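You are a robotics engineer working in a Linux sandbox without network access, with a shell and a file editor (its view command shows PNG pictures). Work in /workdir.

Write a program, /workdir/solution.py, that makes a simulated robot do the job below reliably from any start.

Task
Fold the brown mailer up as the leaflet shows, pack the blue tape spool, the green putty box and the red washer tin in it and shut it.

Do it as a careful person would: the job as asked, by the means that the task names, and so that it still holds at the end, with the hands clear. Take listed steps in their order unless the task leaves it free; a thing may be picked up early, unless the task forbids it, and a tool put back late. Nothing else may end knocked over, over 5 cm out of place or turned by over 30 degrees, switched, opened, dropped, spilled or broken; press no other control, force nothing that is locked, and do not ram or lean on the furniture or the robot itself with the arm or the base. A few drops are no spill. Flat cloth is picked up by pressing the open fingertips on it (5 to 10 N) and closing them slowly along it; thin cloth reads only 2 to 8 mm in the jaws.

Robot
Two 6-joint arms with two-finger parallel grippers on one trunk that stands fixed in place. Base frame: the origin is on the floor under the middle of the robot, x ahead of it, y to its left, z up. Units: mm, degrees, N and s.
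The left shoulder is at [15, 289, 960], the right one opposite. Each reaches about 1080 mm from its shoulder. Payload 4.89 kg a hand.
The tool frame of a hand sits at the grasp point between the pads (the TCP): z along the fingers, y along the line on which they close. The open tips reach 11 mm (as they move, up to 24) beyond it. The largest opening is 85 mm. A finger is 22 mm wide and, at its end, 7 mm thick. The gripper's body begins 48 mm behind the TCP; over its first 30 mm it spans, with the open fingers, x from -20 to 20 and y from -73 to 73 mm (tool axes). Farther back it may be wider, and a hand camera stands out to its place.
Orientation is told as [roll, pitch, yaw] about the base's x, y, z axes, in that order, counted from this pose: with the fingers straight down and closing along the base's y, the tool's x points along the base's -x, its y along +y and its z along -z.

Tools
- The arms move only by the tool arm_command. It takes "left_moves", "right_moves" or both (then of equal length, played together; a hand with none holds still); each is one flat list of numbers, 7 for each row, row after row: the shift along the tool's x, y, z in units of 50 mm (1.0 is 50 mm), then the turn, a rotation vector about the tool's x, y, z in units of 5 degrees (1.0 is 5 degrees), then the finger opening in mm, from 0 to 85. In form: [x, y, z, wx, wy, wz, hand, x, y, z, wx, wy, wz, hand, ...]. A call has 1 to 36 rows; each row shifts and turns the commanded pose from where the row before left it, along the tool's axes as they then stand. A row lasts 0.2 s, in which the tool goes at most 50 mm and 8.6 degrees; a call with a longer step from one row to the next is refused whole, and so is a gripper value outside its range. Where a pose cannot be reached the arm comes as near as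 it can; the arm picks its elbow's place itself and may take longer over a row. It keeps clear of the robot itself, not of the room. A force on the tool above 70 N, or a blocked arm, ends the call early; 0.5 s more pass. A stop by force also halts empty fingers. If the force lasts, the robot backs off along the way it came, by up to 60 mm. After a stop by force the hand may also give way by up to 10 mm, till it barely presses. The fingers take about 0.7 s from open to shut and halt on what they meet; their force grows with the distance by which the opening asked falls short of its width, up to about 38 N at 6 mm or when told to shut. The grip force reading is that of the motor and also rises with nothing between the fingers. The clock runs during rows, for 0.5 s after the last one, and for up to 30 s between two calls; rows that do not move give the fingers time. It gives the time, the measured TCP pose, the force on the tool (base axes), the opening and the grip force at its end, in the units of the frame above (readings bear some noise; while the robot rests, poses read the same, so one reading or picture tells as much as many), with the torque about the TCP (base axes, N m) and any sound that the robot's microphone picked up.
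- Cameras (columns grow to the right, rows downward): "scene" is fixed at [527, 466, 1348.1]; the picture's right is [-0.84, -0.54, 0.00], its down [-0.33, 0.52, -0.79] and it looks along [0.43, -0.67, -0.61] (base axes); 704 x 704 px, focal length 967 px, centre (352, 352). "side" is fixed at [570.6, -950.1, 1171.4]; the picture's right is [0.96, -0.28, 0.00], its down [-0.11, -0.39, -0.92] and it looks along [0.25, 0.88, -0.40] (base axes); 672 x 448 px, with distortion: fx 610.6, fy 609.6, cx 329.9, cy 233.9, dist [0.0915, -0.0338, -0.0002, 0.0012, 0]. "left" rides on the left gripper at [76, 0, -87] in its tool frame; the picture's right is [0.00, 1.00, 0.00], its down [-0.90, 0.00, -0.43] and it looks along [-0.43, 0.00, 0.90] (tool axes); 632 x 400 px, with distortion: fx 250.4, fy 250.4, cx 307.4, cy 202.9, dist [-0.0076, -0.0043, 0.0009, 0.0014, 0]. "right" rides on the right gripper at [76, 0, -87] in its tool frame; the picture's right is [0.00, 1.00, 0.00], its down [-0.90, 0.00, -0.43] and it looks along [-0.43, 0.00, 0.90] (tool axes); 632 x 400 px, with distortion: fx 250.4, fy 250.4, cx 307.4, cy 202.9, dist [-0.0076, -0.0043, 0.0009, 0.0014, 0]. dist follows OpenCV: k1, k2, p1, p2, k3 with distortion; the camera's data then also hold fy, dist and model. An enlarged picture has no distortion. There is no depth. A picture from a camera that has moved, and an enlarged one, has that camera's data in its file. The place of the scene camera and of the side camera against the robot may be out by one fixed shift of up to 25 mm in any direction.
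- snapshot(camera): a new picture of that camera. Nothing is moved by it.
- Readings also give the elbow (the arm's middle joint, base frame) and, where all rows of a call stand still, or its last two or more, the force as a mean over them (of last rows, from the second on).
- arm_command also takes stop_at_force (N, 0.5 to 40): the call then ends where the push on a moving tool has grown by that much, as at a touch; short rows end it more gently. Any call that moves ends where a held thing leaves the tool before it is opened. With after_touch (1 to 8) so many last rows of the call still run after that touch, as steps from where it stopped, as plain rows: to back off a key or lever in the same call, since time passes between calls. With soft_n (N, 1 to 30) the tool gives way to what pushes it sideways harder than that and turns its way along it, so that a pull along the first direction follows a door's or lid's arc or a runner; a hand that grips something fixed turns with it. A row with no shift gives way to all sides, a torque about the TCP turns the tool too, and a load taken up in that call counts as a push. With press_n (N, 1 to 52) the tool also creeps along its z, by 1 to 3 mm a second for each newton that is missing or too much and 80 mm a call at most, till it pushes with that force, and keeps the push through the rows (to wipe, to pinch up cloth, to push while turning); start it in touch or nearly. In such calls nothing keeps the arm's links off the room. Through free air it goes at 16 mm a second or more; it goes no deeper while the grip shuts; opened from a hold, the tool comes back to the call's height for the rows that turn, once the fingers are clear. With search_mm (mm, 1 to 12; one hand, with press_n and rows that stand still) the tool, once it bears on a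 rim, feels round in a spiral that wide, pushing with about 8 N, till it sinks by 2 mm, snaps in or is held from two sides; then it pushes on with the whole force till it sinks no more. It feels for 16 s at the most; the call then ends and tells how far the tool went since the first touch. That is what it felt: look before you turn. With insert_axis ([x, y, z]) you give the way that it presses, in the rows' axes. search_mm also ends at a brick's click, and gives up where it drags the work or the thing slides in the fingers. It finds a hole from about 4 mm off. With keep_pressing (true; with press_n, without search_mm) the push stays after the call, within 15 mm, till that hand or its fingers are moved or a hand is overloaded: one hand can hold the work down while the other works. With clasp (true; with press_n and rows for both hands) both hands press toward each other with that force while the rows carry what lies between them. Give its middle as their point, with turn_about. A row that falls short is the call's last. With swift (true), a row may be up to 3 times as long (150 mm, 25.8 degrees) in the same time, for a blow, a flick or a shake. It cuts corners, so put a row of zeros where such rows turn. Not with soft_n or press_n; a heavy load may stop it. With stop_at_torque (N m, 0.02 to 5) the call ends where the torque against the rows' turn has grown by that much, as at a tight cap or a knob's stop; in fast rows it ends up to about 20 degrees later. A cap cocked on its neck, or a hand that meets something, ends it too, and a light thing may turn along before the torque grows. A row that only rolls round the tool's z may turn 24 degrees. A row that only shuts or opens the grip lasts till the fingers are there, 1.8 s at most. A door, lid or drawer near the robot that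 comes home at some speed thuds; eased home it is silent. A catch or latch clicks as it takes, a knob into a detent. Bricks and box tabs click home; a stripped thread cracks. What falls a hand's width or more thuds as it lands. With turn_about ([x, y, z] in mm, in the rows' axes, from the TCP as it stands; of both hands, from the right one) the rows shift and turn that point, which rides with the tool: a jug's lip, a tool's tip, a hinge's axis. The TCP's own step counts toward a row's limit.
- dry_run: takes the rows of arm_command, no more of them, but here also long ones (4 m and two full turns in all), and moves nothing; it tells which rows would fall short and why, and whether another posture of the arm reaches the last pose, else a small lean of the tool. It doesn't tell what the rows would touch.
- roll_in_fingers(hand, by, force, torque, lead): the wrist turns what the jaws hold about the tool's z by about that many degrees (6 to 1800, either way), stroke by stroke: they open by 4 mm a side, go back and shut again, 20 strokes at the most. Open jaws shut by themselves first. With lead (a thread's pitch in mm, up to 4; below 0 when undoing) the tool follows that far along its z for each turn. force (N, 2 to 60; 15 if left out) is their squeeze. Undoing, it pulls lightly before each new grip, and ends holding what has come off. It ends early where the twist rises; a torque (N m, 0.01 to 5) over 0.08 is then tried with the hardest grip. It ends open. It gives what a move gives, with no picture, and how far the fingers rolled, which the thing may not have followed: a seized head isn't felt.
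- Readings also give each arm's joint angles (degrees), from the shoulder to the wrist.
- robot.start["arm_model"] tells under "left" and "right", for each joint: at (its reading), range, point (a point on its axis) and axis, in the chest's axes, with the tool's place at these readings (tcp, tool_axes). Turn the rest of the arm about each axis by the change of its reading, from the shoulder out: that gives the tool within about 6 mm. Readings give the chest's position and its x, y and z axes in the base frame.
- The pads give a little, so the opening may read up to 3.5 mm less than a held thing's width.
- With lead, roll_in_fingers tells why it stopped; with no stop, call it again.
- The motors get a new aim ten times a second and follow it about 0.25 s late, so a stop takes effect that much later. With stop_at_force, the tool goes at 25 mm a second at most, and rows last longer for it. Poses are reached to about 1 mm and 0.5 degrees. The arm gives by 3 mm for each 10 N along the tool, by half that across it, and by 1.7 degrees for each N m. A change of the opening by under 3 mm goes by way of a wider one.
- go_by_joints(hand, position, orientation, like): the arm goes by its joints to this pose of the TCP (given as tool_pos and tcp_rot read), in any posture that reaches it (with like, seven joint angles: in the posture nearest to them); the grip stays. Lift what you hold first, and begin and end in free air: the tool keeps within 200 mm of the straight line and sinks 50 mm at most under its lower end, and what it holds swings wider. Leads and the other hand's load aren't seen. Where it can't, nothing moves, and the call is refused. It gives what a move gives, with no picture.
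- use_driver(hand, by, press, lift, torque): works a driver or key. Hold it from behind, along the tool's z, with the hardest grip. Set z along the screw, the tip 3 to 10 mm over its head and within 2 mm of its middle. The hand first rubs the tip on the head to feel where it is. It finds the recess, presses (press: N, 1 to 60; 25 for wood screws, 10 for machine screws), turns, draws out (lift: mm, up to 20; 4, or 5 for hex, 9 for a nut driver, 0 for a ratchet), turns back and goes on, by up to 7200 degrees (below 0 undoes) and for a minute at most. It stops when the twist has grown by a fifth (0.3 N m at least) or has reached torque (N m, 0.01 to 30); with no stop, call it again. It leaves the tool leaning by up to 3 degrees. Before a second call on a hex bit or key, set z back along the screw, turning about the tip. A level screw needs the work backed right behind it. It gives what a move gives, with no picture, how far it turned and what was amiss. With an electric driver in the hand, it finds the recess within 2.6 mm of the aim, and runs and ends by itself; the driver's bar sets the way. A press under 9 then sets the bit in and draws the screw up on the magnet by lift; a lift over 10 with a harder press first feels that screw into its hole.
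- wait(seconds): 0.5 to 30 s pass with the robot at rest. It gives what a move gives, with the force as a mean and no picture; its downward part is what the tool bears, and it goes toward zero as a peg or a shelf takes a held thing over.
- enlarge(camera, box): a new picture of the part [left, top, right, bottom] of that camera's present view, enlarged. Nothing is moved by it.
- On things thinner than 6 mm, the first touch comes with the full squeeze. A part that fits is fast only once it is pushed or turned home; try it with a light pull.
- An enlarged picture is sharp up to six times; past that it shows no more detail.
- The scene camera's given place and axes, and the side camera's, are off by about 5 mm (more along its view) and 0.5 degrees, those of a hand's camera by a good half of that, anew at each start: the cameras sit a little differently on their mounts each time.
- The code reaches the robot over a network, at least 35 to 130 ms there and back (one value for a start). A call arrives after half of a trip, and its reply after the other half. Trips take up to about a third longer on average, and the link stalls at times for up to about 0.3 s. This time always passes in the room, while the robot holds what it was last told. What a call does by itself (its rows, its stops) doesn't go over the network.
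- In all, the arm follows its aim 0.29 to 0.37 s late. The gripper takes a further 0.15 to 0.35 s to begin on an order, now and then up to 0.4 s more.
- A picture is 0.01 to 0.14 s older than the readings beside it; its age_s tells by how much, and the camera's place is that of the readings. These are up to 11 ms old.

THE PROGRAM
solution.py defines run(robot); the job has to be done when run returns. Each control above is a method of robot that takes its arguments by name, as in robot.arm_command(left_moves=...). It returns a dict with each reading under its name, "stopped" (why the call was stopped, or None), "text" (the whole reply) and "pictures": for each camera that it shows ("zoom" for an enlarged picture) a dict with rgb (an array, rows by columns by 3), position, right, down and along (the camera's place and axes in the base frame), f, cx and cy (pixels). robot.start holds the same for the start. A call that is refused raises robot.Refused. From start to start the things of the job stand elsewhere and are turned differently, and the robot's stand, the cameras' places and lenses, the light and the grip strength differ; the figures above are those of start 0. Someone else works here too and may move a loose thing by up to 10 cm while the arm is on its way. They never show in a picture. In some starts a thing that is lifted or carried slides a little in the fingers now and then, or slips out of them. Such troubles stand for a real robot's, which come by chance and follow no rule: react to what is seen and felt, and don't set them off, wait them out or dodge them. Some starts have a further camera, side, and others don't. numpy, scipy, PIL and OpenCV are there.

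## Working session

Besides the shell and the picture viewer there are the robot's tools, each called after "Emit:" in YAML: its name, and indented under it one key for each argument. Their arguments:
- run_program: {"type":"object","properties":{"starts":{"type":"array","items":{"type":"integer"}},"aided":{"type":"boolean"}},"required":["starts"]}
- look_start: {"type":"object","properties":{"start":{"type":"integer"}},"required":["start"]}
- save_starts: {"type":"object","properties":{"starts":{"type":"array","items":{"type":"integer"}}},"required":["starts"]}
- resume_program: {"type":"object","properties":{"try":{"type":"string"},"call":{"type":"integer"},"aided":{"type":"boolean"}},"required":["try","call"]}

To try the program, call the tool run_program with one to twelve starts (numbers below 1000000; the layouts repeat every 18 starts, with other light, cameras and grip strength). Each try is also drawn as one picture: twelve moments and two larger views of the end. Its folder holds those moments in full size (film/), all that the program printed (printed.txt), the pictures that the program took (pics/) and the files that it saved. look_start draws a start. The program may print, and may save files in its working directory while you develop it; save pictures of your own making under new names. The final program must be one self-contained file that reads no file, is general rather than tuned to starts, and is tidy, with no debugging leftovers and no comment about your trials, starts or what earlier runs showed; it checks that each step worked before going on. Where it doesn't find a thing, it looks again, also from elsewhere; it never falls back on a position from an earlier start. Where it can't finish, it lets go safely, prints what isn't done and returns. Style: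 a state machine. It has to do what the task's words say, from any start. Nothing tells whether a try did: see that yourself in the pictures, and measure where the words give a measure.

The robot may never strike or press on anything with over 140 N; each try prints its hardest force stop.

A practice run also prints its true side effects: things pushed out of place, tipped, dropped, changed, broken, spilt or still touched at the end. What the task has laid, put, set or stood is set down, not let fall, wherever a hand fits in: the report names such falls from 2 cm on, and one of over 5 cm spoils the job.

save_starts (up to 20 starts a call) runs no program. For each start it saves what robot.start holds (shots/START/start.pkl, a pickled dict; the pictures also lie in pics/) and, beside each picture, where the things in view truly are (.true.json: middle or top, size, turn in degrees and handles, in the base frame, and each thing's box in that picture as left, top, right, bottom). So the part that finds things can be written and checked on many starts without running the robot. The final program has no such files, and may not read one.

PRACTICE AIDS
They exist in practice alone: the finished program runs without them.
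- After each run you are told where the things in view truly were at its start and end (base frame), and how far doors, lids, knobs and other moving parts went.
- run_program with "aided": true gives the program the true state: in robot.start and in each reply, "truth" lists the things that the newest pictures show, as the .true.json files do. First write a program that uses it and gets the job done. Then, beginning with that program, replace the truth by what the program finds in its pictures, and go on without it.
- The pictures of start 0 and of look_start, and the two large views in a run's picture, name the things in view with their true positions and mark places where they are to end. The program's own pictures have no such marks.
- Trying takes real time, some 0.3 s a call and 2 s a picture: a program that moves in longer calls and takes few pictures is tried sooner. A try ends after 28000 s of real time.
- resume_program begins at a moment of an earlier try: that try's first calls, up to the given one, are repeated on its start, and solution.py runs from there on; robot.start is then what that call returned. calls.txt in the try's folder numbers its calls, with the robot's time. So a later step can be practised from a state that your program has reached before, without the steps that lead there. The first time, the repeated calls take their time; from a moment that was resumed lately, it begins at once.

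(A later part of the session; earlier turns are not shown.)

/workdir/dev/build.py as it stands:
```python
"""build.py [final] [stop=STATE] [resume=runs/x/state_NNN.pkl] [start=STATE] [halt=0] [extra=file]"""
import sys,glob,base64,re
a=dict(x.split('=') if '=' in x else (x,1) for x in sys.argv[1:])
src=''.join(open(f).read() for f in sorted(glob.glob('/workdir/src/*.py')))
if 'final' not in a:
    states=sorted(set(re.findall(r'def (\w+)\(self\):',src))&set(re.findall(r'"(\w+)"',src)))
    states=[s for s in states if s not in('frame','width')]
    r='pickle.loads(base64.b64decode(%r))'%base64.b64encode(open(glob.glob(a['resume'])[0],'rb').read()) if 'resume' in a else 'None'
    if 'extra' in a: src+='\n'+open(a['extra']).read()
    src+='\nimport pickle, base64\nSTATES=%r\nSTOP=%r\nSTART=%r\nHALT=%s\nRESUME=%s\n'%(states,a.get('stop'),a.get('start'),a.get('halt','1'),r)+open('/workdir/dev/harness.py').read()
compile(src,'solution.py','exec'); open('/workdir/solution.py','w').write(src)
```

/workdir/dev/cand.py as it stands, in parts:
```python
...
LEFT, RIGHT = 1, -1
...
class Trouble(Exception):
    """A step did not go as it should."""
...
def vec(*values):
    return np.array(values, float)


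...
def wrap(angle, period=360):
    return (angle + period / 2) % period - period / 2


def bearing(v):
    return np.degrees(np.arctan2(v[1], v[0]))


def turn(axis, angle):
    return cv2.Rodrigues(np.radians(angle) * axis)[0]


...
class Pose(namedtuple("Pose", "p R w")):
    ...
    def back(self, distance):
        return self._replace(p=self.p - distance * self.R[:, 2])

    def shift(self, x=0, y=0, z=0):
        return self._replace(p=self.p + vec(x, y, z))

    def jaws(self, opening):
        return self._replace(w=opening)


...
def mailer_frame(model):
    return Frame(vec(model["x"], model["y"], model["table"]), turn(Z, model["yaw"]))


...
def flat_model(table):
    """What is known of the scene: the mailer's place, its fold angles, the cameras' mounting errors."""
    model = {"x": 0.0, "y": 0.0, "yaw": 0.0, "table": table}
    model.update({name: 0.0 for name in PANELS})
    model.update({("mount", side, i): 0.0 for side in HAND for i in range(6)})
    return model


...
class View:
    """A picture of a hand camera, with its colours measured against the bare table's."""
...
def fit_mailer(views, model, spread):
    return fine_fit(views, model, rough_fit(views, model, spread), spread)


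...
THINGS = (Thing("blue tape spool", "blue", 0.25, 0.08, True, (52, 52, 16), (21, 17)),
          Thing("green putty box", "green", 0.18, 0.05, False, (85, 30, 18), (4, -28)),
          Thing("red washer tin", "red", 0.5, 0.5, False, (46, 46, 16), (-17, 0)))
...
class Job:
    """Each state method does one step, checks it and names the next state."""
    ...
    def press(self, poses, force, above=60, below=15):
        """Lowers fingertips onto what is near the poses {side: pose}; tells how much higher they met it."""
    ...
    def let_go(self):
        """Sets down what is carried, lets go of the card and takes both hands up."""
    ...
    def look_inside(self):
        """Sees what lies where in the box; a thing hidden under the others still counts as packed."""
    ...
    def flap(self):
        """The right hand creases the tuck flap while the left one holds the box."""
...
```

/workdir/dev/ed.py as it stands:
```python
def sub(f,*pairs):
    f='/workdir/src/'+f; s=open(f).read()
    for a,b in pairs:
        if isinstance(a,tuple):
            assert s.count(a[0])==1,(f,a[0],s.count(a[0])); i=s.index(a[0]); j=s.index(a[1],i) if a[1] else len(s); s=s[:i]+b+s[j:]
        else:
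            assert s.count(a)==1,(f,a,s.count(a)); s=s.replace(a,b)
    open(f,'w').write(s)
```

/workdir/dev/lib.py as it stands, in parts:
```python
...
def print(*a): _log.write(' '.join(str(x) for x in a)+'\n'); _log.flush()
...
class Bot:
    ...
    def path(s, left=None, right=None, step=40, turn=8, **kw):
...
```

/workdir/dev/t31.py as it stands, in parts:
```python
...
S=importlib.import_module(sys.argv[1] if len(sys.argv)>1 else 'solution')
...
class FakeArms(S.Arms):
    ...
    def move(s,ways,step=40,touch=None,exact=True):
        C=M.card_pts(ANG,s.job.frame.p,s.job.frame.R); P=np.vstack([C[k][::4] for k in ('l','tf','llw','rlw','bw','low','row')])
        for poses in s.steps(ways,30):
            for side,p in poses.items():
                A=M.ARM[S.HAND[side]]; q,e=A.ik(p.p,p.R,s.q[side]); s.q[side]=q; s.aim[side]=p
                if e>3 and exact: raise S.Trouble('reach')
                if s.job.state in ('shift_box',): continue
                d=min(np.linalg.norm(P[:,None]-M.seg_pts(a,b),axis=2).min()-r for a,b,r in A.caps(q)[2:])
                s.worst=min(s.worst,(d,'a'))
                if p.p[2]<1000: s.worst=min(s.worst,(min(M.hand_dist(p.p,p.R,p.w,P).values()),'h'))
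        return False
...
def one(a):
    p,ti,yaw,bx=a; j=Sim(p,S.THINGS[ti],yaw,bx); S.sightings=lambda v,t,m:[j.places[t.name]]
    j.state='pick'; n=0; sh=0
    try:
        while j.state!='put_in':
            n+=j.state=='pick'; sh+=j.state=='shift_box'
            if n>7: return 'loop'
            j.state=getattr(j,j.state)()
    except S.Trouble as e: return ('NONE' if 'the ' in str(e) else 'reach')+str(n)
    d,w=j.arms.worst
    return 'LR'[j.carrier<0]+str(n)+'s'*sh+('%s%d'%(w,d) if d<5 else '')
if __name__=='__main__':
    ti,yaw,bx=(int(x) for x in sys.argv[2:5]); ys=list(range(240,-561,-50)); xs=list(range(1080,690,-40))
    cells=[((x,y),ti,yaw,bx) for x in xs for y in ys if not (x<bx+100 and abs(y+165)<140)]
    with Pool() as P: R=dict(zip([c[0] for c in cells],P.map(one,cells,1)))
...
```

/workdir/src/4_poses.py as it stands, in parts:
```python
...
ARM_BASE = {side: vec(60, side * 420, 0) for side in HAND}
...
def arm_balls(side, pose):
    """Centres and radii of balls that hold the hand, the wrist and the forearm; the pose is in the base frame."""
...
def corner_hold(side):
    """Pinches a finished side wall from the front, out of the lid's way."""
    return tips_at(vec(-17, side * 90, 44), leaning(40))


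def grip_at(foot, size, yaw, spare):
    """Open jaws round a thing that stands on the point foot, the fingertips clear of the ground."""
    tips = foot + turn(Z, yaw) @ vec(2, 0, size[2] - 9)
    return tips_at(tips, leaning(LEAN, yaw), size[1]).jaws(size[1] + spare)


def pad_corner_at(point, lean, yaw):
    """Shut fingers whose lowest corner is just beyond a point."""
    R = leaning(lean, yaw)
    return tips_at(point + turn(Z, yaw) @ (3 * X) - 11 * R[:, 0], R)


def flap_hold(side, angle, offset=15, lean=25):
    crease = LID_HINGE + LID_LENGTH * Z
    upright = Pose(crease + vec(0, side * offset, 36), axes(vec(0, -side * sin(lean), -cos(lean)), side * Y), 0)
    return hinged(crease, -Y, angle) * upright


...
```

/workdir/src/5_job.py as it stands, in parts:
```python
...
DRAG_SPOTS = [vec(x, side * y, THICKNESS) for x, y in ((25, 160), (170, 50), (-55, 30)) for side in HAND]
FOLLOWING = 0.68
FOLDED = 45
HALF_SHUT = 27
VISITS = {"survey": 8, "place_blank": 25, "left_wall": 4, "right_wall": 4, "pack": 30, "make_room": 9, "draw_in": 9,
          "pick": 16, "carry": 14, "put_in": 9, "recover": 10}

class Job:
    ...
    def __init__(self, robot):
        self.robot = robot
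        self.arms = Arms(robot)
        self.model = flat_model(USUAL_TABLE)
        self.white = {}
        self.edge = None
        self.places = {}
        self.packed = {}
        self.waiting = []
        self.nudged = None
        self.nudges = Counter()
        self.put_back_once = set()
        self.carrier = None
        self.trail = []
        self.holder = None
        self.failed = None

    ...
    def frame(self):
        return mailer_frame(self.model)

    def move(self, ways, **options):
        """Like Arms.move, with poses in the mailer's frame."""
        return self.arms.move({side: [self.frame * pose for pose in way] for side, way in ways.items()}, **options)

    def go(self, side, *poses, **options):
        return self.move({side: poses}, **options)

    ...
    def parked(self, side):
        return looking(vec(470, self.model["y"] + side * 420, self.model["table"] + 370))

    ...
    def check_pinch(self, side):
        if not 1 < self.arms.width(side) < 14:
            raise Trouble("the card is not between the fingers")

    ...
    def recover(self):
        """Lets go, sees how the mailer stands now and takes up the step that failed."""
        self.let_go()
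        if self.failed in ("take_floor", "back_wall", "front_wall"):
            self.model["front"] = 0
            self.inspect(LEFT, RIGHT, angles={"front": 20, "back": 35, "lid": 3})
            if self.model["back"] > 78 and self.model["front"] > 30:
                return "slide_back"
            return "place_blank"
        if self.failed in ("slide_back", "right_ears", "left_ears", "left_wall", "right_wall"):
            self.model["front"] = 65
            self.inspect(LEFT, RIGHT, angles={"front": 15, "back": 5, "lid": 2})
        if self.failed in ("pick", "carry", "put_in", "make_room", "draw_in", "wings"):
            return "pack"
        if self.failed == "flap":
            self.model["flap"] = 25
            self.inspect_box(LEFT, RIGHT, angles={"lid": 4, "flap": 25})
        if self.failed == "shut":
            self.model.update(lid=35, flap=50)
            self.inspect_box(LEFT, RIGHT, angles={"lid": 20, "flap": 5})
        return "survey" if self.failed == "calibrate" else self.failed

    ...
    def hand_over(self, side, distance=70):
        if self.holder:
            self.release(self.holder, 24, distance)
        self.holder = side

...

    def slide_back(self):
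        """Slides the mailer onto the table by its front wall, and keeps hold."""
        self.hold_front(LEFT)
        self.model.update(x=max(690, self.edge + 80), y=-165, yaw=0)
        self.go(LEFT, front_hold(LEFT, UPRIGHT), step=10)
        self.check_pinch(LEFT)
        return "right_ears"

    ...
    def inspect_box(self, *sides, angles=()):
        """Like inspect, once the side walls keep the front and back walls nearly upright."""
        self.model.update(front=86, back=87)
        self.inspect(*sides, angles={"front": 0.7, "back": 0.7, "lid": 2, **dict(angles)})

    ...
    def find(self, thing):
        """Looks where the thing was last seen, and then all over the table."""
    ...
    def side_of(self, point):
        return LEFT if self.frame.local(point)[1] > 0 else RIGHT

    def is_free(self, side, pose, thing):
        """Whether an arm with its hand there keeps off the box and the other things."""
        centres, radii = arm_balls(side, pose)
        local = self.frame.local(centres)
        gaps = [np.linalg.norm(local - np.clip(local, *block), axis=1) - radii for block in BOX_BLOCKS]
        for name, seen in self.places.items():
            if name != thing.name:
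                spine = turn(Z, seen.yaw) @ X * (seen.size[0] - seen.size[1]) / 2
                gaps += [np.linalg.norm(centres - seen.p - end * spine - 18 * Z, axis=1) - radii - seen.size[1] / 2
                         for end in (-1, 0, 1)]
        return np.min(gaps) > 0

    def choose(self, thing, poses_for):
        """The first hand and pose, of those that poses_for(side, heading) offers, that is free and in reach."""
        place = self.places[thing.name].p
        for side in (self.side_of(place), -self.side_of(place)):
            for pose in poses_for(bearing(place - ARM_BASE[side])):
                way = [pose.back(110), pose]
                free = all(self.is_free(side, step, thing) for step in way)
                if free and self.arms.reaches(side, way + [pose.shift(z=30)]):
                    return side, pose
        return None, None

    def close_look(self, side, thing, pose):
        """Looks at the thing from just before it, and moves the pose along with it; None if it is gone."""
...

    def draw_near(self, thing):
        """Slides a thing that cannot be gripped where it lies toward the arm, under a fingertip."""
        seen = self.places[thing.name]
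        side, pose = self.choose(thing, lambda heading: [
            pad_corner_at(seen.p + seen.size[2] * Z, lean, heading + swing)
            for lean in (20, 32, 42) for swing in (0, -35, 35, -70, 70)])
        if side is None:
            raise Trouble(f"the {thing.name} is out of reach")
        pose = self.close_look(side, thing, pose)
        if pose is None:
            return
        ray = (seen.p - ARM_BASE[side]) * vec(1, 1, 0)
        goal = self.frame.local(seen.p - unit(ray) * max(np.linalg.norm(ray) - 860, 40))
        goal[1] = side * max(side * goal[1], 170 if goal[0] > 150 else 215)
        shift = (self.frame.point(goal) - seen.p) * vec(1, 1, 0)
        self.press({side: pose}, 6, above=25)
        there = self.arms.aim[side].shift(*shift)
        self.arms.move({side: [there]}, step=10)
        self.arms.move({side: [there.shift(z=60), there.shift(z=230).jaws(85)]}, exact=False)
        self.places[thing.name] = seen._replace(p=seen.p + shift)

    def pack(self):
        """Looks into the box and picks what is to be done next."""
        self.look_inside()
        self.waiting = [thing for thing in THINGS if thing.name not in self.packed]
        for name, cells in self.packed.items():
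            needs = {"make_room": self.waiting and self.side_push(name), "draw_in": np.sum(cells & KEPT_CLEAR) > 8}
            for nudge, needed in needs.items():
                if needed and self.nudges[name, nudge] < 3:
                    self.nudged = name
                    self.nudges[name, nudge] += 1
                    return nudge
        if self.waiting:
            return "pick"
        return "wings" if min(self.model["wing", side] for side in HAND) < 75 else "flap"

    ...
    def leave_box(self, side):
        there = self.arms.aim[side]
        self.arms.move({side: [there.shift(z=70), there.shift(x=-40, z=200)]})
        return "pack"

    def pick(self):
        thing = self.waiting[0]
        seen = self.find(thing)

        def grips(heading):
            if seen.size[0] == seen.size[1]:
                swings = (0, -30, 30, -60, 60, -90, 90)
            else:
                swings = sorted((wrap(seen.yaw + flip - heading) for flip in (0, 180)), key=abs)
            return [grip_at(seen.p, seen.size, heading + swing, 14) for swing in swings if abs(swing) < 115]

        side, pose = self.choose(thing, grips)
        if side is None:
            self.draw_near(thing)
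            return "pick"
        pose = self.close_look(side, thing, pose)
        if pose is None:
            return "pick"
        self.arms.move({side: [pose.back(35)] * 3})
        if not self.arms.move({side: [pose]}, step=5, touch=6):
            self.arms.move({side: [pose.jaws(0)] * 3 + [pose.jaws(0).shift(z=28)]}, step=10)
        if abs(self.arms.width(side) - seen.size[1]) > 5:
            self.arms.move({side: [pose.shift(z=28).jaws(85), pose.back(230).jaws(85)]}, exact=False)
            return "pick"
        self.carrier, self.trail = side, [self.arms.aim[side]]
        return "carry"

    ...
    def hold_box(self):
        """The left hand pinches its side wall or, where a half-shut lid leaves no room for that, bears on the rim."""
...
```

```bash
cd /workdir; cat > dev/t33.py <<'E'
import sys,glob,json,numpy as np
sys.path[:0]=['/workdir','/workdir/dev']
from PIL import Image
import cand as S
from multiprocessing import Pool
def load(f):
    p=json.load(open(f[:-3]+'json')); p['rgb']=np.array(Image.open(f).convert('RGB')); return p
def one(d):
    fs=sorted(glob.glob(d+'/pics/*.png')); pairs=[(a,b) for a,b in zip(fs,fs[1:]) if int(b.split('/')[-1][:3])-int(a.split('/')[-1][:3])==1]
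    out=[]
    for k,(wl,wr) in ((-4,(0,0)),(-3,(88,0)),(-2,(88,88))):
        if '410' in d: wl=wr=0
        fl,fr=sorted(pairs[k],key=lambda f:'right' in f)
        L,R=load(fl),load(fr); a,b=np.array(L['position']),np.array(R['position'])
        m=S.flat_model(720); yaw=S.bearing(a-b)-90; c=(a+b)/2+S.turn(S.Z,yaw)@S.vec(70,0,0)
        m.update({k:90 for k in S.PANELS if not isinstance(k,str)},x=c[0],y=c[1],yaw=yaw,front=86,back=87)
        m['wing',1]=wl; m['wing',-1]=wr
        V=[S.View(L,1,m),S.View(R,-1,m)]
        f,q=S.fit_mailer(V,{**m,'flap':25},{**S.PLACE,'front':.7,'back':.7,'lid':2,'flap':25}); out.append('%5.1f l%4.1f q%.2f'%(f['flap'],f['lid'],q))
    return d[5:],out
with Pool() as P:
    for r in P.map(one,sorted(glob.glob('runs/06[67]_start*'))): print(*r)
E
export OMP_NUM_THREADS=1 OPENBLAS_NUM_THREADS=1; python3 dev/t33.py
```

```text
066_start302 ['  6.8 l-0.5 q0.53', '  8.6 l-1.5 q0.61', '  4.9 l-0.1 q0.59']
066_start303 ['  0.4 l 0.6 q0.68', '  5.4 l 0.3 q0.72', '  2.5 l 0.7 q0.82']
066_start304 ['  0.6 l 0.8 q0.60', '  1.4 l 1.1 q0.63', '  0.7 l 0.5 q0.58']
066_start305 [' 10.0 l-0.3 q0.55', '  8.0 l 0.0 q0.65', '  5.4 l 0.4 q0.74']
066_start306 ['  4.4 l-0.4 q0.59', '  0.7 l 1.5 q0.73', '  2.7 l 0.7 q0.61']
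066_start307 ['  6.2 l 0.6 q0.56', '  6.1 l 0.6 q0.66', '  5.7 l 0.6 q0.71']
066_start308 ['  0.4 l 0.5 q0.58', '  0.1 l 1.3 q0.66', '  0.5 l 0.9 q0.72']
066_start309 ['  0.7 l-0.1 q0.46', '  9.0 l-0.8 q0.46', '  9.5 l-0.8 q0.47']
066_start310 ['  6.7 l-0.1 q0.48', '  8.0 l 0.7 q0.53', '  9.2 l 0.2 q0.58']
066_start311 [' 10.0 l-0.8 q0.49', ' -1.0 l 1.2 q0.51', '  5.1 l 0.5 q0.56']
066_start312 ['  6.2 l-0.8 q0.55', '  1.4 l 0.7 q0.63', '  5.0 l-0.4 q0.59']
066_start313 ['  4.7 l-0.0 q0.78', '  1.6 l 1.5 q0.78', '  5.4 l 0.4 q0.83']
067_start404 [' 10.5 l-1.2 q0.66', '  8.7 l-0.3 q0.66', '  7.1 l 0.5 q0.71']
067_start405 ['  1.3 l 1.1 q0.50', '  6.5 l-0.3 q0.49', '  2.7 l 0.6 q0.55']
067_start406 [' 12.8 l-0.4 q0.45', ' 11.6 l 0.6 q0.53', ' 11.4 l 0.1 q0.56']
067_start407 ['  0.7 l-0.5 q0.34', '  2.3 l-0.2 q0.48', '  1.7 l-0.0 q0.47']
067_start408 ['  4.9 l-0.7 q0.56', '  7.0 l-0.4 q0.66', '  4.3 l 0.2 q0.65']
067_start409 ['  5.9 l-1.0 q0.56', '  7.2 l-0.3 q0.66', '  5.0 l 0.3 q0.75']
067_start410 [' 39.5 l 0.6 q0.47', ' 37.9 l 3.1 q0.48', ' 36.9 l 2.0 q0.47']
067_start411 ['  1.5 l-0.6 q0.54', '  1.9 l 0.8 q0.64', '  2.2 l 0.7 q0.66']
067_start412 [' -0.3 l 0.4 q0.76', '  0.2 l 1.0 q0.82', '  0.3 l 0.8 q0.89']
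067_start414 ['  5.3 l-0.9 q0.70', '  0.4 l 1.3 q0.81', '  0.4 l 1.1 q0.72']
067_start418 ['  0.5 l-0.6 q0.41', '  9.9 l 0.2 q0.46', '  4.9 l 0.4 q0.41']
067_start421 ['  7.5 l-0.3 q0.57', ' -0.7 l 0.4 q0.65', ' -1.2 l-0.1 q0.76']
```

```bash
cd /workdir; cat > /tmp/e.py <<'E'
from ed import sub
sub('4_poses.py',
('''def flap_hold(side, angle, offset=15, lean=25):''','''def grips_on(seen, heading):
    """Ways to grip a thing across its width, those in line with the arm's heading first."""
    if seen.size[0] == seen.size[1]:
        swings = (0, -30, 30, -60, 60, -90, 90)
    else:
        swings = sorted((wrap(seen.yaw + flip - heading) for flip in (0, 180)), key=abs)
    return [grip_at(seen.p, seen.size, heading + swing, 14) for swing in swings if abs(swing) < 115]


def fingertips_on(seen, heading):
    """Ways to put shut fingers on top of a thing."""
    return [pad_corner_at(seen.p + seen.size[2] * Z, lean, heading + swing)
            for lean in (20, 32, 42) for swing in (0, -35, 35, -70, 70)]


def flap_hold(side, angle, offset=15, lean=25):'''))
sub('5_job.py',
('''FOLLOWING = 0.68
''','''BERTHS = (-165, -90, -220, -15, 60)
FOLLOWING = 0.68
'''),
('''          "pick": 16, "carry": 14, "put_in": 9, "recover": 10}''','''          "pick": 18, "carry": 14, "put_in": 9, "slide_box": 8, "recover": 10}'''),
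('''        self.edge = None
''','''        self.edge = None
        self.berth = BERTHS[0]
'''),
('''        if self.failed in ("pick", "carry", "put_in", "make_room", "draw_in", "wings"):
            return "pack"
        if self.failed == "flap":
            self.model["flap"] = 25
            self.inspect_box(LEFT, RIGHT, angles={"lid": 4, "flap": 25})
''','''        if self.failed in ("wings", "flap"):
            self.model["flap"] = 25
            self.inspect_box(LEFT, RIGHT, angles={"lid": 4, "flap": 25})
        if self.failed in ("pick", "carry", "put_in", "make_room", "draw_in", "slide_box", "wings"):
            return "pack"
'''),
('''    def slide_back(self):
''','''    def berthed(self, y):
        """The model with the box standing square, well on the table, at a place along its edge."""
        return {**self.model, "x": max(690, self.edge + 80), "y": y, "yaw": 0}

    def slide_back(self):
'''),
('''        self.model.update(x=max(690, self.edge + 80), y=-165, yaw=0)
''','''        self.model = self.berthed(BERTHS[0])
'''),
('''    def is_free(self, side, pose, thing):
        """Whether an arm with its hand there keeps off the box and the other things."""
        centres, radii = arm_balls(side, pose)
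        local = self.frame.local(centres)
''','''    def is_free(self, side, pose, thing, model):
        """Whether an arm with its hand there keeps off the box and the other things."""
        centres, radii = arm_balls(side, pose)
        local = mailer_frame(model).local(centres)
'''),
('''    def choose(self, thing, poses_for):
        """The first hand and pose, of those that poses_for(side, heading) offers, that is free and in reach."""
        place = self.places[thing.name].p
        for side in (self.side_of(place), -self.side_of(place)):
            for pose in poses_for(bearing(place - ARM_BASE[side])):
                way = [pose.back(110), pose]
                free = all(self.is_free(side, step, thing) for step in way)
''','''    def choose(self, thing, poses_on, model):
        """The first hand and pose, of those that poses_on(sighting, heading) offers, that is free and in reach."""
        seen = self.places[thing.name]
        for side in (self.side_of(seen.p), -self.side_of(seen.p)):
            for pose in poses_on(seen, bearing(seen.p - ARM_BASE[side])):
                way = [pose.back(110), pose]
                free = all(self.is_free(side, step, thing, model) for step in way)
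'''),
('''        """Slides a thing that cannot be gripped where it lies toward the arm, under a fingertip."""
        seen = self.places[thing.name]
        side, pose = self.choose(thing, lambda heading: [
            pad_corner_at(seen.p + seen.size[2] * Z, lean, heading + swing)
            for lean in (20, 32, 42) for swing in (0, -35, 35, -70, 70)])
        if side is None:
            raise Trouble(f"the {thing.name} is out of reach")
        pose = self.close_look(side, thing, pose)
        if pose is None:
            return
''','''        """Slides a thing that cannot be gripped where it lies toward the arm, under a fingertip."""
        thing = self.waiting[0]
        seen = self.places[thing.name]
        side, pose = self.choose(thing, fingertips_on, self.model)
        if side is None:
            self.berth = self.berth_clear_of(thing)
            return "slide_box"
        pose = self.close_look(side, thing, pose)
        if pose is None:
            return "pick"
'''),
('''    def draw_near(self, thing):
''','''    def berth_clear_of(self, thing):
        """Another place for the box, at which it leaves a way to the thing."""
        for y in BERTHS:
            if abs(y - self.model["y"]) > 40:
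                if any(self.choose(thing, poses_on, self.berthed(y))[0] for poses_on in (grips_on, fingertips_on)):
                    return y
        raise Trouble(f"the {thing.name} is out of reach")

    def slide_box(self):
        """The left hand slides the box along the table by its side wall."""
        self.inspect_box(LEFT, RIGHT)
        self.arms.move({RIGHT: [self.parked(RIGHT)]}, exact=False)
        self.hold_box()
        self.model = self.berthed(self.berth)
        self.go(LEFT, corner_hold(LEFT), step=10)
        self.check_pinch(LEFT)
        self.hand_over(None)
        self.leave_box(LEFT)
        if self.berth == BERTHS[0]:
            return "pack"
        self.inspect_box(LEFT, RIGHT)
        return "pick"

    def draw_near(self):
'''),
('''        self.places[thing.name] = seen._replace(p=seen.p + shift)
''','''        self.places[thing.name] = seen._replace(p=seen.p + shift)
        return "pick"
'''),
('''        for name, cells in self.packed.items():
            needs =''','''        self.berth = BERTHS[0]
        if np.linalg.norm(self.frame.p - mailer_frame(self.berthed(self.berth)).p) > 45:
            return "slide_box"
        for name, cells in self.packed.items():
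            needs ='''),
('''        seen = self.find(thing)

        def grips(heading):
            if seen.size[0] == seen.size[1]:
                swings = (0, -30, 30, -60, 60, -90, 90)
            else:
                swings = sorted((wrap(seen.yaw + flip - heading) for flip in (0, 180)), key=abs)
            return [grip_at(seen.p, seen.size, heading + swing, 14) for swing in swings if abs(swing) < 115]

        side, pose = self.choose(thing, grips)
        if side is None:
            self.draw_near(thing)
            return "pick"
''','''        seen = self.find(thing)
        side, pose = self.choose(thing, grips_on, self.model)
        if side is None:
            return "draw_near"
'''),
('''"pick": 18, "carry": 14,''','''"pick": 18, "draw_near": 12, "carry": 14,'''))
E
cd dev; PYTHONPATH=.:$PYTHONPATH python3 /tmp/e.py; cd ..; cat src/*.py > dev/cand.py
python3 - <<'E'
s=open('/workdir/dev/t31.py').read()
s=s.replace("shift_box","slide_box").replace("while j.state!='put_in':","while j.state!='pack':").replace("return 'LR'[j.carrier<0]+str(n)+'s'*sh","return 'LR'[car<0]+str(n)+('s'*sh+str(S.BERTHS.index(j.berth))+'.' if sh else '')").replace("            j.state=getattr","            car=j.carrier\n            j.state=getattr")
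s=s.replace("if s.job.state in ('slide_box',): continue","if s.job.state in ('slide_box','put_in'): continue")
s=s.replace("    cells=","    if len(sys.argv)>5: ys=list(range(35,-366,-25)); xs=list(range(bx+185,bx-100,-25))\n    cells=").replace("x<bx+100 and abs(y+165)<140","abs(x-bx)<83 and abs(y+165)<120")
open('/workdir/dev/t31.py','w').write(s)
E
export OMP_NUM_THREADS=1 OPENBLAS_NUM_THREADS=1; python3 dev/t31.py cand 2 0 690;  python3 dev/t31.py cand 2 0 750 fine
```

```text
        240    190    140     90     40    -10    -60   -110   -160   -210   -260   -310   -360   -410   -460   -510   -560
1080     L2     L2     L2  NONE1  NONE1  NONE1  NONE1  NONE1  R3s3.     R2     R2     R2     R2     R2     R2     R2     R2
1040     L1     L2     L2     L2     L2  NONE1  R3s4.   R2a3     R2  R2a-2     R1     R1     R1     R1     R1     R1     R1
1000     L1     L1     L1     L1     L2     L2     L2   R2a0     R1     R1     R1     R1     R1     R1     R1     R1     R1
 960     L1     L1     L1     L1     L1     L1     L2     R1   R1a0     R1   R1a4     R1     R1     R1     R1     R1     R1
 920     L1     L1     L1     L1     L1     L1     L1     R1     R1     R1     R1     R1     R1     R1     R1     R1     R1
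 880     L1     L1     L1     L1     L1     L1     L1     R1     R1     R1     R1     R1     R1     R1     R1     R1     R1
 840     L1     L1     L1     L1     L1     L1     L1   L2h4  R3s1.  R2s1.     R1     R1     R1     R1     R1     R1     R1
 800     L1     L1     L1     L1     L1     L1     L1  L3s2.  R2s3.  R2s1.  R2s1.     R1     R1     R1     R1     R1     R1
 760     L1     L1     L1     L1     L1   L1h1      #      #      #      #      #   R2h4     R1     R1     R1     R1     R1
 720     L1     L1     L1     L1     L1     L1      #      #      #      #      #  R1h-5     R1     R1     R1     R1     R1
         35     10    -15    -40    -65    -90   -115   -140   -165   -190   -215   -240   -265   -290   -315   -340   -365
 935     L1     L1     L1     L1     L2   L2h3  R3s1.  R3s1.  R2s1.     R1     R1     R1     R1     R1     R1     R1     R1
 910     L1     L1     L1     L2   L2h3  R3s1.  R2s1.  R2s1.  R2s1.  R2s1.     R2     R2     R1     R1     R1     R1     R1
 885     L1     L1     L1     L2     L2     L2  R2s1.  R2s1.  R2s1.  R2s1.  R2s1.  R2s1.  R2s1.     R1     R1     R1     R1
 860     L1     L1     L1     L2     L2  L3s1. R3s1.h1  R3s1.  R3s1.  R2s1.  R2s1.  R2s1.  R2s1.     R1     R1     R1     R1
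 835     L1     L1     L1     L2  L2h-2  L2s2.  L3s2.  L3s2.  R2s3.  R2s3.  R2s1.  R2s1.  R2s1.  R2h-1   R1h3     R1     R1
 810     L1     L1  L1h-1   L2h1      #      #      #      #      #      #      #      #      #   R2h0  R1h-1     R1     R1
 785     L1     L1     L1     L2      #      #      #      #      #      #      #      #      #   R2h2  R1h-2     R1     R1
 760     L1     L1     L1   L1h3      #      #      #      #      #      #      #      #      #     R1  R1h-1     R1     R1
 735     L1     L1     L1   L1h4      #      #      #      #      #      #      #      #      #     R1  R1h-1     R1     R1
 710     L1     L1     L1     L1      #      #      #      #      #      #      #      #      #     R1   R1h0     R1     R1
 685     L1     L1     L1     L1      #      #      #      #      #      #      #      #      #     R1     R1     R1     R1
 660     L1     L1     L1     L1     L1     L1     L1     L1     R1     R1     R1     R1     R1     R1     R1     R1     R1
```

```bash
cd /workdir; sed -i 's/for lean in (20, 32, 42) for swing/for lean in (20, 32, 42, 52) for swing/' src/4_poses.py; cat src/*.py > dev/cand.py; export OMP_NUM_THREADS=1 OPENBLAS_NUM_THREADS=1; python3 dev/t31.py cand 2 0 690 | head -3; python3 dev/t31.py cand 2 0 750 | head -4
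cat > dev/x_block.py <<'E'
_pack = Job.pack; _wings = Job.wings; DONE = set()
def pack(self):
    if 'block' not in DONE:
        DONE.add('block')
        self.look_inside(); self.berth = 60; self.slide_box()
        thing = THINGS[1]; pose = None
        while pose is None:
            seen = self.find(thing); side, pose = self.choose(thing, fingertips_on, self.model)
            pose = self.close_look(side, thing, pose)
        seen = self.places[thing.name]
        self.press({side: pose}, 6, above=25)
        there = self.arms.aim[side].shift(self.model['x'] + 125 - seen.p[0], -170 - seen.p[1])
        self.arms.move({side: [there]}, step=10)
        self.arms.move({side: [there.shift(z=60), there.shift(z=230).jaws(85)]}, exact=False)
    return _pack(self)
def wings(self):
    if 'flap' not in DONE:
        DONE.add('flap')
        self.flap(); self.let_go(); self.model['flap'] = 0
        return 'pack'
    return _wings(self)
Job.pack = pack; Job.wings = wings
E
python3 dev/build.py halt=0 extra=dev/x_block.py
```

```text
        240    190    140     90     40    -10    -60   -110   -160   -210   -260   -310   -360   -410   -460   -510   -560
1080     L2     L2     L2     L2  NONE1  NONE1  NONE1  R3s3.     R2     R2     R2     R2     R2     R2     R2     R2     R2
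1040     L1     L2     L2     L2     L2     L2  R3s1.   R2a3     R2  R2a-2     R1     R1     R1     R1     R1     R1     R1
        240    190    140     90     40    -10    -60   -110   -160   -210   -260   -310   -360   -410   -460   -510   -560
1080     L2     L2     L2     L2  NONE1  NONE1  NONE1  R3s4.   R2a2     R2     R2     R2     R2     R2     R2     R2     R2
1040     L1     L2     L2     L2     L2     L2  R3s1. R3s1.a-12 R3s1.a4  R3s1.     R2     R1     R1     R1     R1     R1     R1
1000     L1     L1     L1     L1     L2     L2  R3s1. R2s1.a0  R2s1.     R2     R1     R1     R1     R1     R1     R1     R1
```

Emit:
run_program:
  starts: [8,15,410,4]
  aided: true

```text
start 8: the program ran to its end; ended at 696 s after 389 calls; force stops 0; side effects: none; picture: runs/068_start8/film.png
truly, at the start (base frame, mm): brown mailer middle [718.0, -131.0, 721.0], turned -71.0 degrees; blue tape spool middle [885.0, 96.0, 728.0], turned 58.0 degrees; brown mailer inside top [722.0, -130.0, 723.0], turned -71.0 degrees; green putty box middle [876.0, -330.0, 729.0], turned -165.0 degrees; red washer tin middle [900.0, 181.0, 728.0], turned 166.0 degrees; brown mailer right front ear middle [678.0, -265.0, 721.0], turned to -0.0 degrees (shut 90.0, open 0.0); brown mailer right inner wall middle [778.0, -308.0, 721.0], turned to 0.0 degrees (shut 90.0, open 0.0); brown mailer right wall top middle [768.0, -277.0, 721.0], turned to 0.0 degrees (shut 90.0, open 0.0); brown mailer right outer wall middle [758.0, -247.0, 721.0], turned to -0.0 degrees (shut 90.0, open 0.0); brown mailer front wall middle [640.0, -158.0, 721.0], turned to 0.0 degrees (shut 90.0, open 0.0); brown mailer right back ear middle [832.0, -212.0, 721.0], turned to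 0.0 degrees (shut 90.0, open 0.0); brown mailer left inner wall middle [658.0, 46.0, 721.0], turned to 0.0 degrees (shut 90.0, open 0.0); brown mailer left wall top middle [668.0, 16.0, 721.0], turned to 0.0 degrees (shut 90.0, open 0.0); brown mailer left front ear middle [604.0, -50.0, 721.0], turned to -0.0 degrees (shut 90.0, open 0.0); brown mailer left outer wall middle [679.0, -15.0, 721.0], turned to -0.0 degrees (shut 90.0, open 0.0); brown mailer back wall middle [797.0, -104.0, 721.0], turned to -0.0 degrees (shut 90.0, open 0.0)
truly, at the end (base frame, mm): brown mailer middle [683.0, -166.0, 721.0], turned -86.0 degrees; blue tape spool middle [705.0, -120.0, 731.0], turned 80.0 degrees; brown mailer inside top [687.0, -166.0, 723.0], turned -86.0 degrees; green putty box middle [692.0, -223.0, 732.0], turned -172.0 degrees; red washer tin middle [663.0, -169.0, 731.0], turned -174.0 degrees; brown mailer right lid wing middle [751.0, -264.0, 832.0], turned to 1.1 degrees (shut 90.0, open 0.0); brown mailer left lid wing middle [736.0, -59.0, 832.0], turned to 0.4 degrees (shut 90.0, open 0.0); brown mailer right wall top middle [690.0, -256.0, 780.0], turned to 85.5 degrees (shut 90.0, open 0.0); brown mailer left wall top middle [676.0, -76.0, 780.0], turned to 84.1 degrees (shut 90.0, open 0.0); brown mailer tuck flap middle [727.0, -163.0, 900.0], turned to 52.2 degrees (shut 90.0, open 0.0); brown mailer right outer wall middle [690.0, -260.0, 751.0], turned to 89.5 degrees (shut 90.0, open 0.0); brown mailer right front ear middle [657.0, -259.0, 752.0], turned to 89.4 degrees (shut 90.0, open 0.0); brown mailer right inner wall middle [690.0, -252.0, 752.0], turned to 93.8 degrees (shut 90.0, open 0.0); brown mailer left outer wall middle [676.0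, -73.0, 751.0], turned to 89.5 degrees (shut 90.0, open 0.0); brown mailer right back ear middle [722.0, -254.0, 751.0], turned to 89.4 degrees (shut 90.0, open 0.0); brown mailer left front ear middle [643.0, -79.0, 752.0], turned to 89.4 degrees (shut 90.0, open 0.0)
truly, parts that move: brown mailer right front ear turns from 90 (shut) to 0 (open) degrees: -0 at the start, -0 to 149.9 on the way, 89.4 at the end; brown mailer right inner wall turns from 90 (shut) to 0 (open) degrees: 0 at the start, 0 to 109.9 on the way, 93.8 at the end; brown mailer right wall top turns from 90 (shut) to 0 (open) degrees: 0 at the start, -0.1 to 91 on the way, 85.5 at the end; brown mailer right outer wall turns from 90 (shut) to 0 (open) degrees: -0 at the start, -0 to 90.4 on the way, 89.5 at the end; brown mailer front wall turns from 90 (shut) to 0 (open) degrees: 0 at the start, -0.1 to 89 on the way, 83.4 at the end; brown mailer right back ear turns from 90 (shut) to 0 (open) degrees: 0 at the start, -33.6 to 148.6 on the way, 89.4 at the end; brown mailer left inner wall turns from 90 (shut) to 0 (open) degrees: 0 at the start, 0 to 108.2 on the way, 95.2 at the end; brown mailer left wall top turns from 90 (shut) to 0 (open) degrees: 0 at the start, -0.2 to 99.4 on the way, 84.1 at the end
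wings: the card is not between the fingers
wings: the card is not between the fingers
Not done: the step 'wings' and all after it, so the mailer is not shut. Packed: blue tape spool, green putty box, red washer tin.

start 15: the program ran to its end; ended at 702 s after 413 calls; force stops 0; side effects: none; picture: runs/068_start15/film.png
truly, at the start (base frame, mm): brown mailer middle [753.0, -179.0, 721.0], turned -80.0 degrees; blue tape spool middle [725.0, 163.0, 728.0], turned 71.0 degrees; brown mailer inside top [757.0, -178.0, 723.0], turned -80.0 degrees; green putty box middle [976.0, -334.0, 729.0], turned -50.0 degrees; red washer tin middle [1024.0, 134.0, 728.0], turned -70.0 degrees; yellow screen middle [787.0, 405.0, 741.0], turned -90.0 degrees; yellow screen middle [845.0, 405.0, 741.0], turned -90.0 degrees; screen board middle [845.0, 405.0, 729.0], turned -90.0 degrees; brown mailer right front ear middle [693.0, -305.0, 721.0], turned to -0.0 degrees (shut 90.0, open 0.0); yellow screen middle [903.0, 405.0, 741.0], turned -90.0 degrees; red nozzle middle [730.0, 516.0, 731.0], turned -90.0 degrees; flush cap middle [805.0, 500.0, 733.0], turned -90.0 degrees; brown mailer left inner wall middle [721.0, 5.0, 721.0], turned to 0.0 degrees (shut 90.0, open 0.0); brown mailer front wall middle [672.0, -193.0, 721.0], turned to 0.0 degrees (shut 90.0, open 0.0); brown mailer right wall top middle [781.0, -331.0, 721.0], turned to 0.0 degrees (shut 90.0, open 0.0); brown mailer right outer wall middle [775.0, -299.0, 721.0], turned to -0.0 degrees (shut 90.0, open 0.0)
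truly, at the end (base frame, mm): brown mailer middle [700.0, -166.0, 721.0], turned -89.0 degrees; blue tape spool middle [721.0, -126.0, 731.0], turned 145.0 degrees; brown mailer inside top [704.0, -166.0, 723.0], turned -89.0 degrees; green putty box middle [704.0, -220.0, 732.0], turned -179.0 degrees; red washer tin middle [680.0, -171.0, 731.0], turned -52.0 degrees; brown mailer left lid wing middle [758.0, -62.0, 832.0], turned to 0.0 degrees (shut 90.0, open 0.0); brown mailer right lid wing middle [760.0, -268.0, 832.0], turned to 0.4 degrees (shut 90.0, open 0.0); brown mailer left wall top middle [699.0, -76.0, 780.0], turned to 85.2 degrees (shut 90.0, open 0.0); brown mailer right wall top middle [701.0, -256.0, 780.0], turned to 84.5 degrees (shut 90.0, open 0.0); brown mailer tuck flap middle [742.0, -165.0, 901.0], turned to 50.9 degrees (shut 90.0, open 0.0); brown mailer left outer wall middle [699.0, -72.0, 751.0], turned to 89.5 degrees (shut 90.0, open 0.0); brown mailer left front ear middle [665.0, -76.0, 752.0], turned to 89.4 degrees (shut 90.0, open 0.0); brown mailer left inner wall middle [699.0, -79.0, 752.0], turned to 94.0 degrees (shut 90.0, open 0.0); brown mailer right outer wall middle [701.0, -259.0, 751.0], turned to 89.5 degrees (shut 90.0, open 0.0); brown mailer right front ear middle [668.0, -256.0, 752.0], turned to 89.4 degrees (shut 90.0, open 0.0); brown mailer left back ear middle [731.0, -75.0, 750.0], turned to 89.4 degrees (shut 90.0, open 0.0)
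truly, parts that move: brown mailer right front ear turns from 90 (shut) to 0 (open) degrees: -0 at the start, -0 to 150.7 on the way, 89.4 at the end; brown mailer left inner wall turns from 90 (shut) to 0 (open) degrees: 0 at the start, 0 to 100.5 on the way, 94 at the end; brown mailer front wall turns from 90 (shut) to 0 (open) degrees: 0 at the start, -0.3 to 89.1 on the way, 83.4 at the end; brown mailer right wall top turns from 90 (shut) to 0 (open) degrees: 0 at the start, 0 to 90.4 on the way, 84.5 at the end; brown mailer right outer wall turns from 90 (shut) to 0 (open) degrees: -0 at the start, -0 to 90.4 on the way, 89.5 at the end; brown mailer right back ear turns from 90 (shut) to 0 (open) degrees: 0 at the start, -36 to 149.6 on the way, 89.4 at the end; brown mailer right inner wall turns from 90 (shut) to 0 (open) degrees: 0 at the start, 0 to 109.3 on the way, 94.8 at the end; brown mailer back wall turns from 90 (shut) to 0 (open) degrees: -0 at the start, -0.2 to 150.9 on the way, 86.8 at the end
wings: the card is not between the fingers
wings: the card is not between the fingers
Not done: the step 'wings' and all after it, so the mailer is not shut. Packed: blue tape spool, green putty box, red washer tin.

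start 410: the program ran to its end; ended at 637 s after 387 calls; force stops 0; side effects: none; picture: runs/068_start410/film.png
truly, at the start (base frame, mm): brown mailer middle [746.0, -256.0, 721.0], turned 18.0 degrees; blue tape spool middle [777.0, 155.0, 728.0], turned 142.0 degrees; brown mailer inside top [745.0, -252.0, 723.0], turned 18.0 degrees; green putty box middle [847.0, -404.0, 729.0], turned 173.0 degrees; red washer tin middle [927.0, 39.0, 728.0], turned -141.0 degrees; brown mailer left inner wall middle [569.0, -313.0, 721.0], turned to -0.0 degrees (shut 90.0, open 0.0); brown mailer left wall top middle [599.0, -304.0, 721.0], turned to -0.0 degrees (shut 90.0, open 0.0); brown mailer tuck flap middle [672.0, -26.0, 721.0], turned to -0.0 degrees (shut 90.0, open 0.0); brown mailer left outer wall middle [630.0, -294.0, 721.0], turned to -0.0 degrees (shut 90.0, open 0.0); brown mailer left front ear middle [663.0, -369.0, 721.0], turned to -0.0 degrees (shut 90.0, open 0.0); brown mailer left back ear middle [613.0, -213.0, 721.0], turned to 0.0 degrees (shut 90.0, open 0.0); brown mailer lid middle [696.0, -100.0, 721.0], turned to -0.0 degrees (shut 90.0, open 0.0); brown mailer right lid wing middle [794.0, -67.0, 721.0], turned to 0.0 degrees (shut 90.0, open 0.0); brown mailer left lid wing middle [597.0, -131.0, 721.0], turned to 0.0 degrees (shut 90.0, open 0.0); brown mailer front wall middle [772.0, -335.0, 721.0], turned to 0.0 degrees (shut 90.0, open 0.0); yellow screen middle [737.0, 355.0, 741.0], turned -90.0 degrees
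truly, at the end (base frame, mm): brown mailer middle [637.0, -242.0, 774.0], turned -93.0 degrees; blue tape spool middle [657.0, -204.0, 750.0], turned -139.0 degrees; brown mailer inside top [640.0, -242.0, 770.0], turned -93.0 degrees; green putty box middle [812.0, -172.0, 729.0], turned 179.0 degrees; red washer tin middle [927.0, 39.0, 728.0], turned -141.0 degrees; brown mailer right front ear middle [654.0, -333.0, 812.0], turned to 89.4 degrees (shut 90.0, open 0.0); brown mailer right wall top middle [689.0, -335.0, 787.0], turned to 89.2 degrees (shut 90.0, open 0.0); brown mailer right outer wall middle [661.0, -337.0, 781.0], turned to 89.5 degrees (shut 90.0, open 0.0); brown mailer right inner wall middle [662.0, -330.0, 781.0], turned to 90.0 degrees (shut 90.0, open 0.0); brown mailer front wall middle [652.0, -243.0, 835.0], turned to 86.0 degrees (shut 90.0, open 0.0); brown mailer right back ear middle [669.0, -334.0, 749.0], turned to 89.4 degrees (shut 90.0, open 0.0); brown mailer right lid wing middle [754.0, -351.0, 739.0], turned to 1.0 degrees (shut 90.0, open 0.0); brown mailer left front ear middle [663.0, -153.0, 812.0], turned to 89.4 degrees (shut 90.0, open 0.0); brown mailer back wall middle [679.0, -244.0, 726.0], turned to 85.9 degrees (shut 90.0, open 0.0); brown mailer left outer wall middle [670.0, -150.0, 781.0], turned to 89.5 degrees (shut 90.0, open 0.0); brown mailer left wall top middle [698.0, -155.0, 787.0], turned to 85.9 degrees (shut 90.0, open 0.0)
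truly, parts that move: brown mailer left inner wall turns from 90 (shut) to 0 (open) degrees: -0 at the start, -0 to 109.3 on the way, 94.4 at the end; brown mailer left wall top turns from 90 (shut) to 0 (open) degrees: -0 at the start, -0.2 to 99.2 on the way, 85.9 at the end; brown mailer tuck flap turns from 90 (shut) to 0 (open) degrees: -0 at the start, -0 to 0.1 on the way, 0.1 at the end; brown mailer left outer wall turns from 90 (shut) to 0 (open) degrees: -0 at the start, -0 to 90.4 on the way, 89.5 at the end; brown mailer left front ear turns from 90 (shut) to 0 (open) degrees: -0 at the start, -0 to 155.7 on the way, 89.4 at the end; brown mailer left back ear turns from 90 (shut) to 0 (open) degrees: 0 at the start, -21.7 to 144.7 on the way, 89.4 at the end; brown mailer lid turns from 90 (shut) to 0 (open) degrees: -0 at the start, -0.5 to 9.2 on the way, -0.5 at the end; brown mailer right lid wing turns from 90 (shut) to 0 (open) degrees: 0 at the start, 0 to 1.4 on the way, 1 at the end
pick: the green putty box is not to be seen
pack: the mailer is not seen where it should be
pack: the mailer is not seen where it should be
pack: the mailer is not seen where it should be
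pack: the mailer is not seen where it should be
pack: the mailer is not seen where it should be
pack: the mailer is not seen where it should be
pack: the mailer is not seen where it should be
pack: the mailer is not seen where it should be
pack: the mailer is not seen where it should be
pack: the mailer is not seen where it should be
Not done: the step 'pack' and all after it, so the mailer is not shut. Packed: blue tape spool.

start 4: the program ran to its end; ended at 684 s after 377 calls; force stops 0; side effects: none; picture: runs/068_start4/film.png
truly, at the start (base frame, mm): brown mailer middle [705.0, -67.0, 721.0], turned -86.0 degrees; blue tape spool middle [995.0, 132.0, 728.0], turned -52.0 degrees; brown mailer inside top [709.0, -67.0, 723.0], turned -86.0 degrees; green putty box middle [914.0, -307.0, 729.0], turned 158.0 degrees; red washer tin middle [815.0, 152.0, 728.0], turned -103.0 degrees; brown mailer left inner wall middle [690.0, 119.0, 721.0], turned to 0.0 degrees (shut 90.0, open 0.0); brown mailer left wall top middle [693.0, 87.0, 721.0], turned to 0.0 degrees (shut 90.0, open 0.0); brown mailer right front ear middle [632.0, -187.0, 721.0], turned to -0.0 degrees (shut 90.0, open 0.0); brown mailer left outer wall middle [695.0, 55.0, 721.0], turned to -0.0 degrees (shut 90.0, open 0.0); brown mailer left front ear middle [615.0, 40.0, 721.0], turned to -0.0 degrees (shut 90.0, open 0.0); yellow screen middle [787.0, 405.0, 741.0], turned -90.0 degrees; brown mailer right inner wall middle [719.0, -253.0, 721.0], turned to 0.0 degrees (shut 90.0, open 0.0); brown mailer right wall top middle [717.0, -222.0, 721.0], turned to 0.0 degrees (shut 90.0, open 0.0); brown mailer right outer wall middle [714.0, -189.0, 721.0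], turned to -0.0 degrees (shut 90.0, open 0.0); brown mailer left back ear middle [777.0, 52.0, 721.0], turned to 0.0 degrees (shut 90.0, open 0.0); yellow screen middle [845.0, 405.0, 741.0], turned -90.0 degrees
truly, at the end (base frame, mm): brown mailer middle [694.0, -162.0, 721.0], turned -85.0 degrees; blue tape spool middle [714.0, -116.0, 731.0], turned -30.0 degrees; brown mailer inside top [698.0, -161.0, 723.0], turned -85.0 degrees; green putty box middle [704.0, -215.0, 732.0], turned -169.0 degrees; red washer tin middle [676.0, -165.0, 731.0], turned -79.0 degrees; brown mailer left lid wing middle [745.0, -54.0, 832.0], turned to 1.2 degrees (shut 90.0, open 0.0); brown mailer right lid wing middle [761.0, -260.0, 832.0], turned to 1.0 degrees (shut 90.0, open 0.0); brown mailer left wall top middle [686.0, -72.0, 780.0], turned to 83.9 degrees (shut 90.0, open 0.0); brown mailer right wall top middle [701.0, -252.0, 780.0], turned to 86.0 degrees (shut 90.0, open 0.0); brown mailer tuck flap middle [737.0, -158.0, 901.0], turned to 49.8 degrees (shut 90.0, open 0.0); brown mailer left outer wall middle [686.0, -68.0, 751.0], turned to 89.5 degrees (shut 90.0, open 0.0); brown mailer right outer wall middle [701.0, -255.0, 751.0], turned to 89.5 degrees (shut 90.0, open 0.0); brown mailer left front ear middle [653.0, -75.0, 752.0], turned to 89.4 degrees (shut 90.0, open 0.0); brown mailer right front ear middle [667.0, -254.0, 752.0], turned to 89.4 degrees (shut 90.0, open 0.0); brown mailer left inner wall middle [687.0, -76.0, 752.0], turned to 95.3 degrees (shut 90.0, open 0.0); brown mailer right inner wall middle [701.0, -248.0, 751.0], turned to 93.3 degrees (shut 90.0, open 0.0)
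truly, parts that move: brown mailer left inner wall turns from 90 (shut) to 0 (open) degrees: 0 at the start, 0 to 108.2 on the way, 95.3 at the end; brown mailer left wall top turns from 90 (shut) to 0 (open) degrees: 0 at the start, -0.1 to 99.3 on the way, 83.9 at the end; brown mailer right front ear turns from 90 (shut) to 0 (open) degrees: -0 at the start, -0 to 149.8 on the way, 89.4 at the end; brown mailer left outer wall turns from 90 (shut) to 0 (open) degrees: -0 at the start, -0 to 90.4 on the way, 89.5 at the end; brown mailer left front ear turns from 90 (shut) to 0 (open) degrees: -0 at the start, -0 to 153.1 on the way, 89.4 at the end; brown mailer right inner wall turns from 90 (shut) to 0 (open) degrees: 0 at the start, 0 to 109.5 on the way, 93.3 at the end; brown mailer right wall top turns from 90 (shut) to 0 (open) degrees: 0 at the start, -0.1 to 90.2 on the way, 86 at the end; brown mailer right outer wall turns from 90 (shut) to 0 (open) degrees: -0 at the start, -0 to 90.4 on the way, 89.5 at the end
wings: the card is not between the fingers
wings: the card is not between the fingers
Not done: the step 'wings' and all after it, so the mailer is not shut. Packed: blue tape spool, green putty box, red washer tin.
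```

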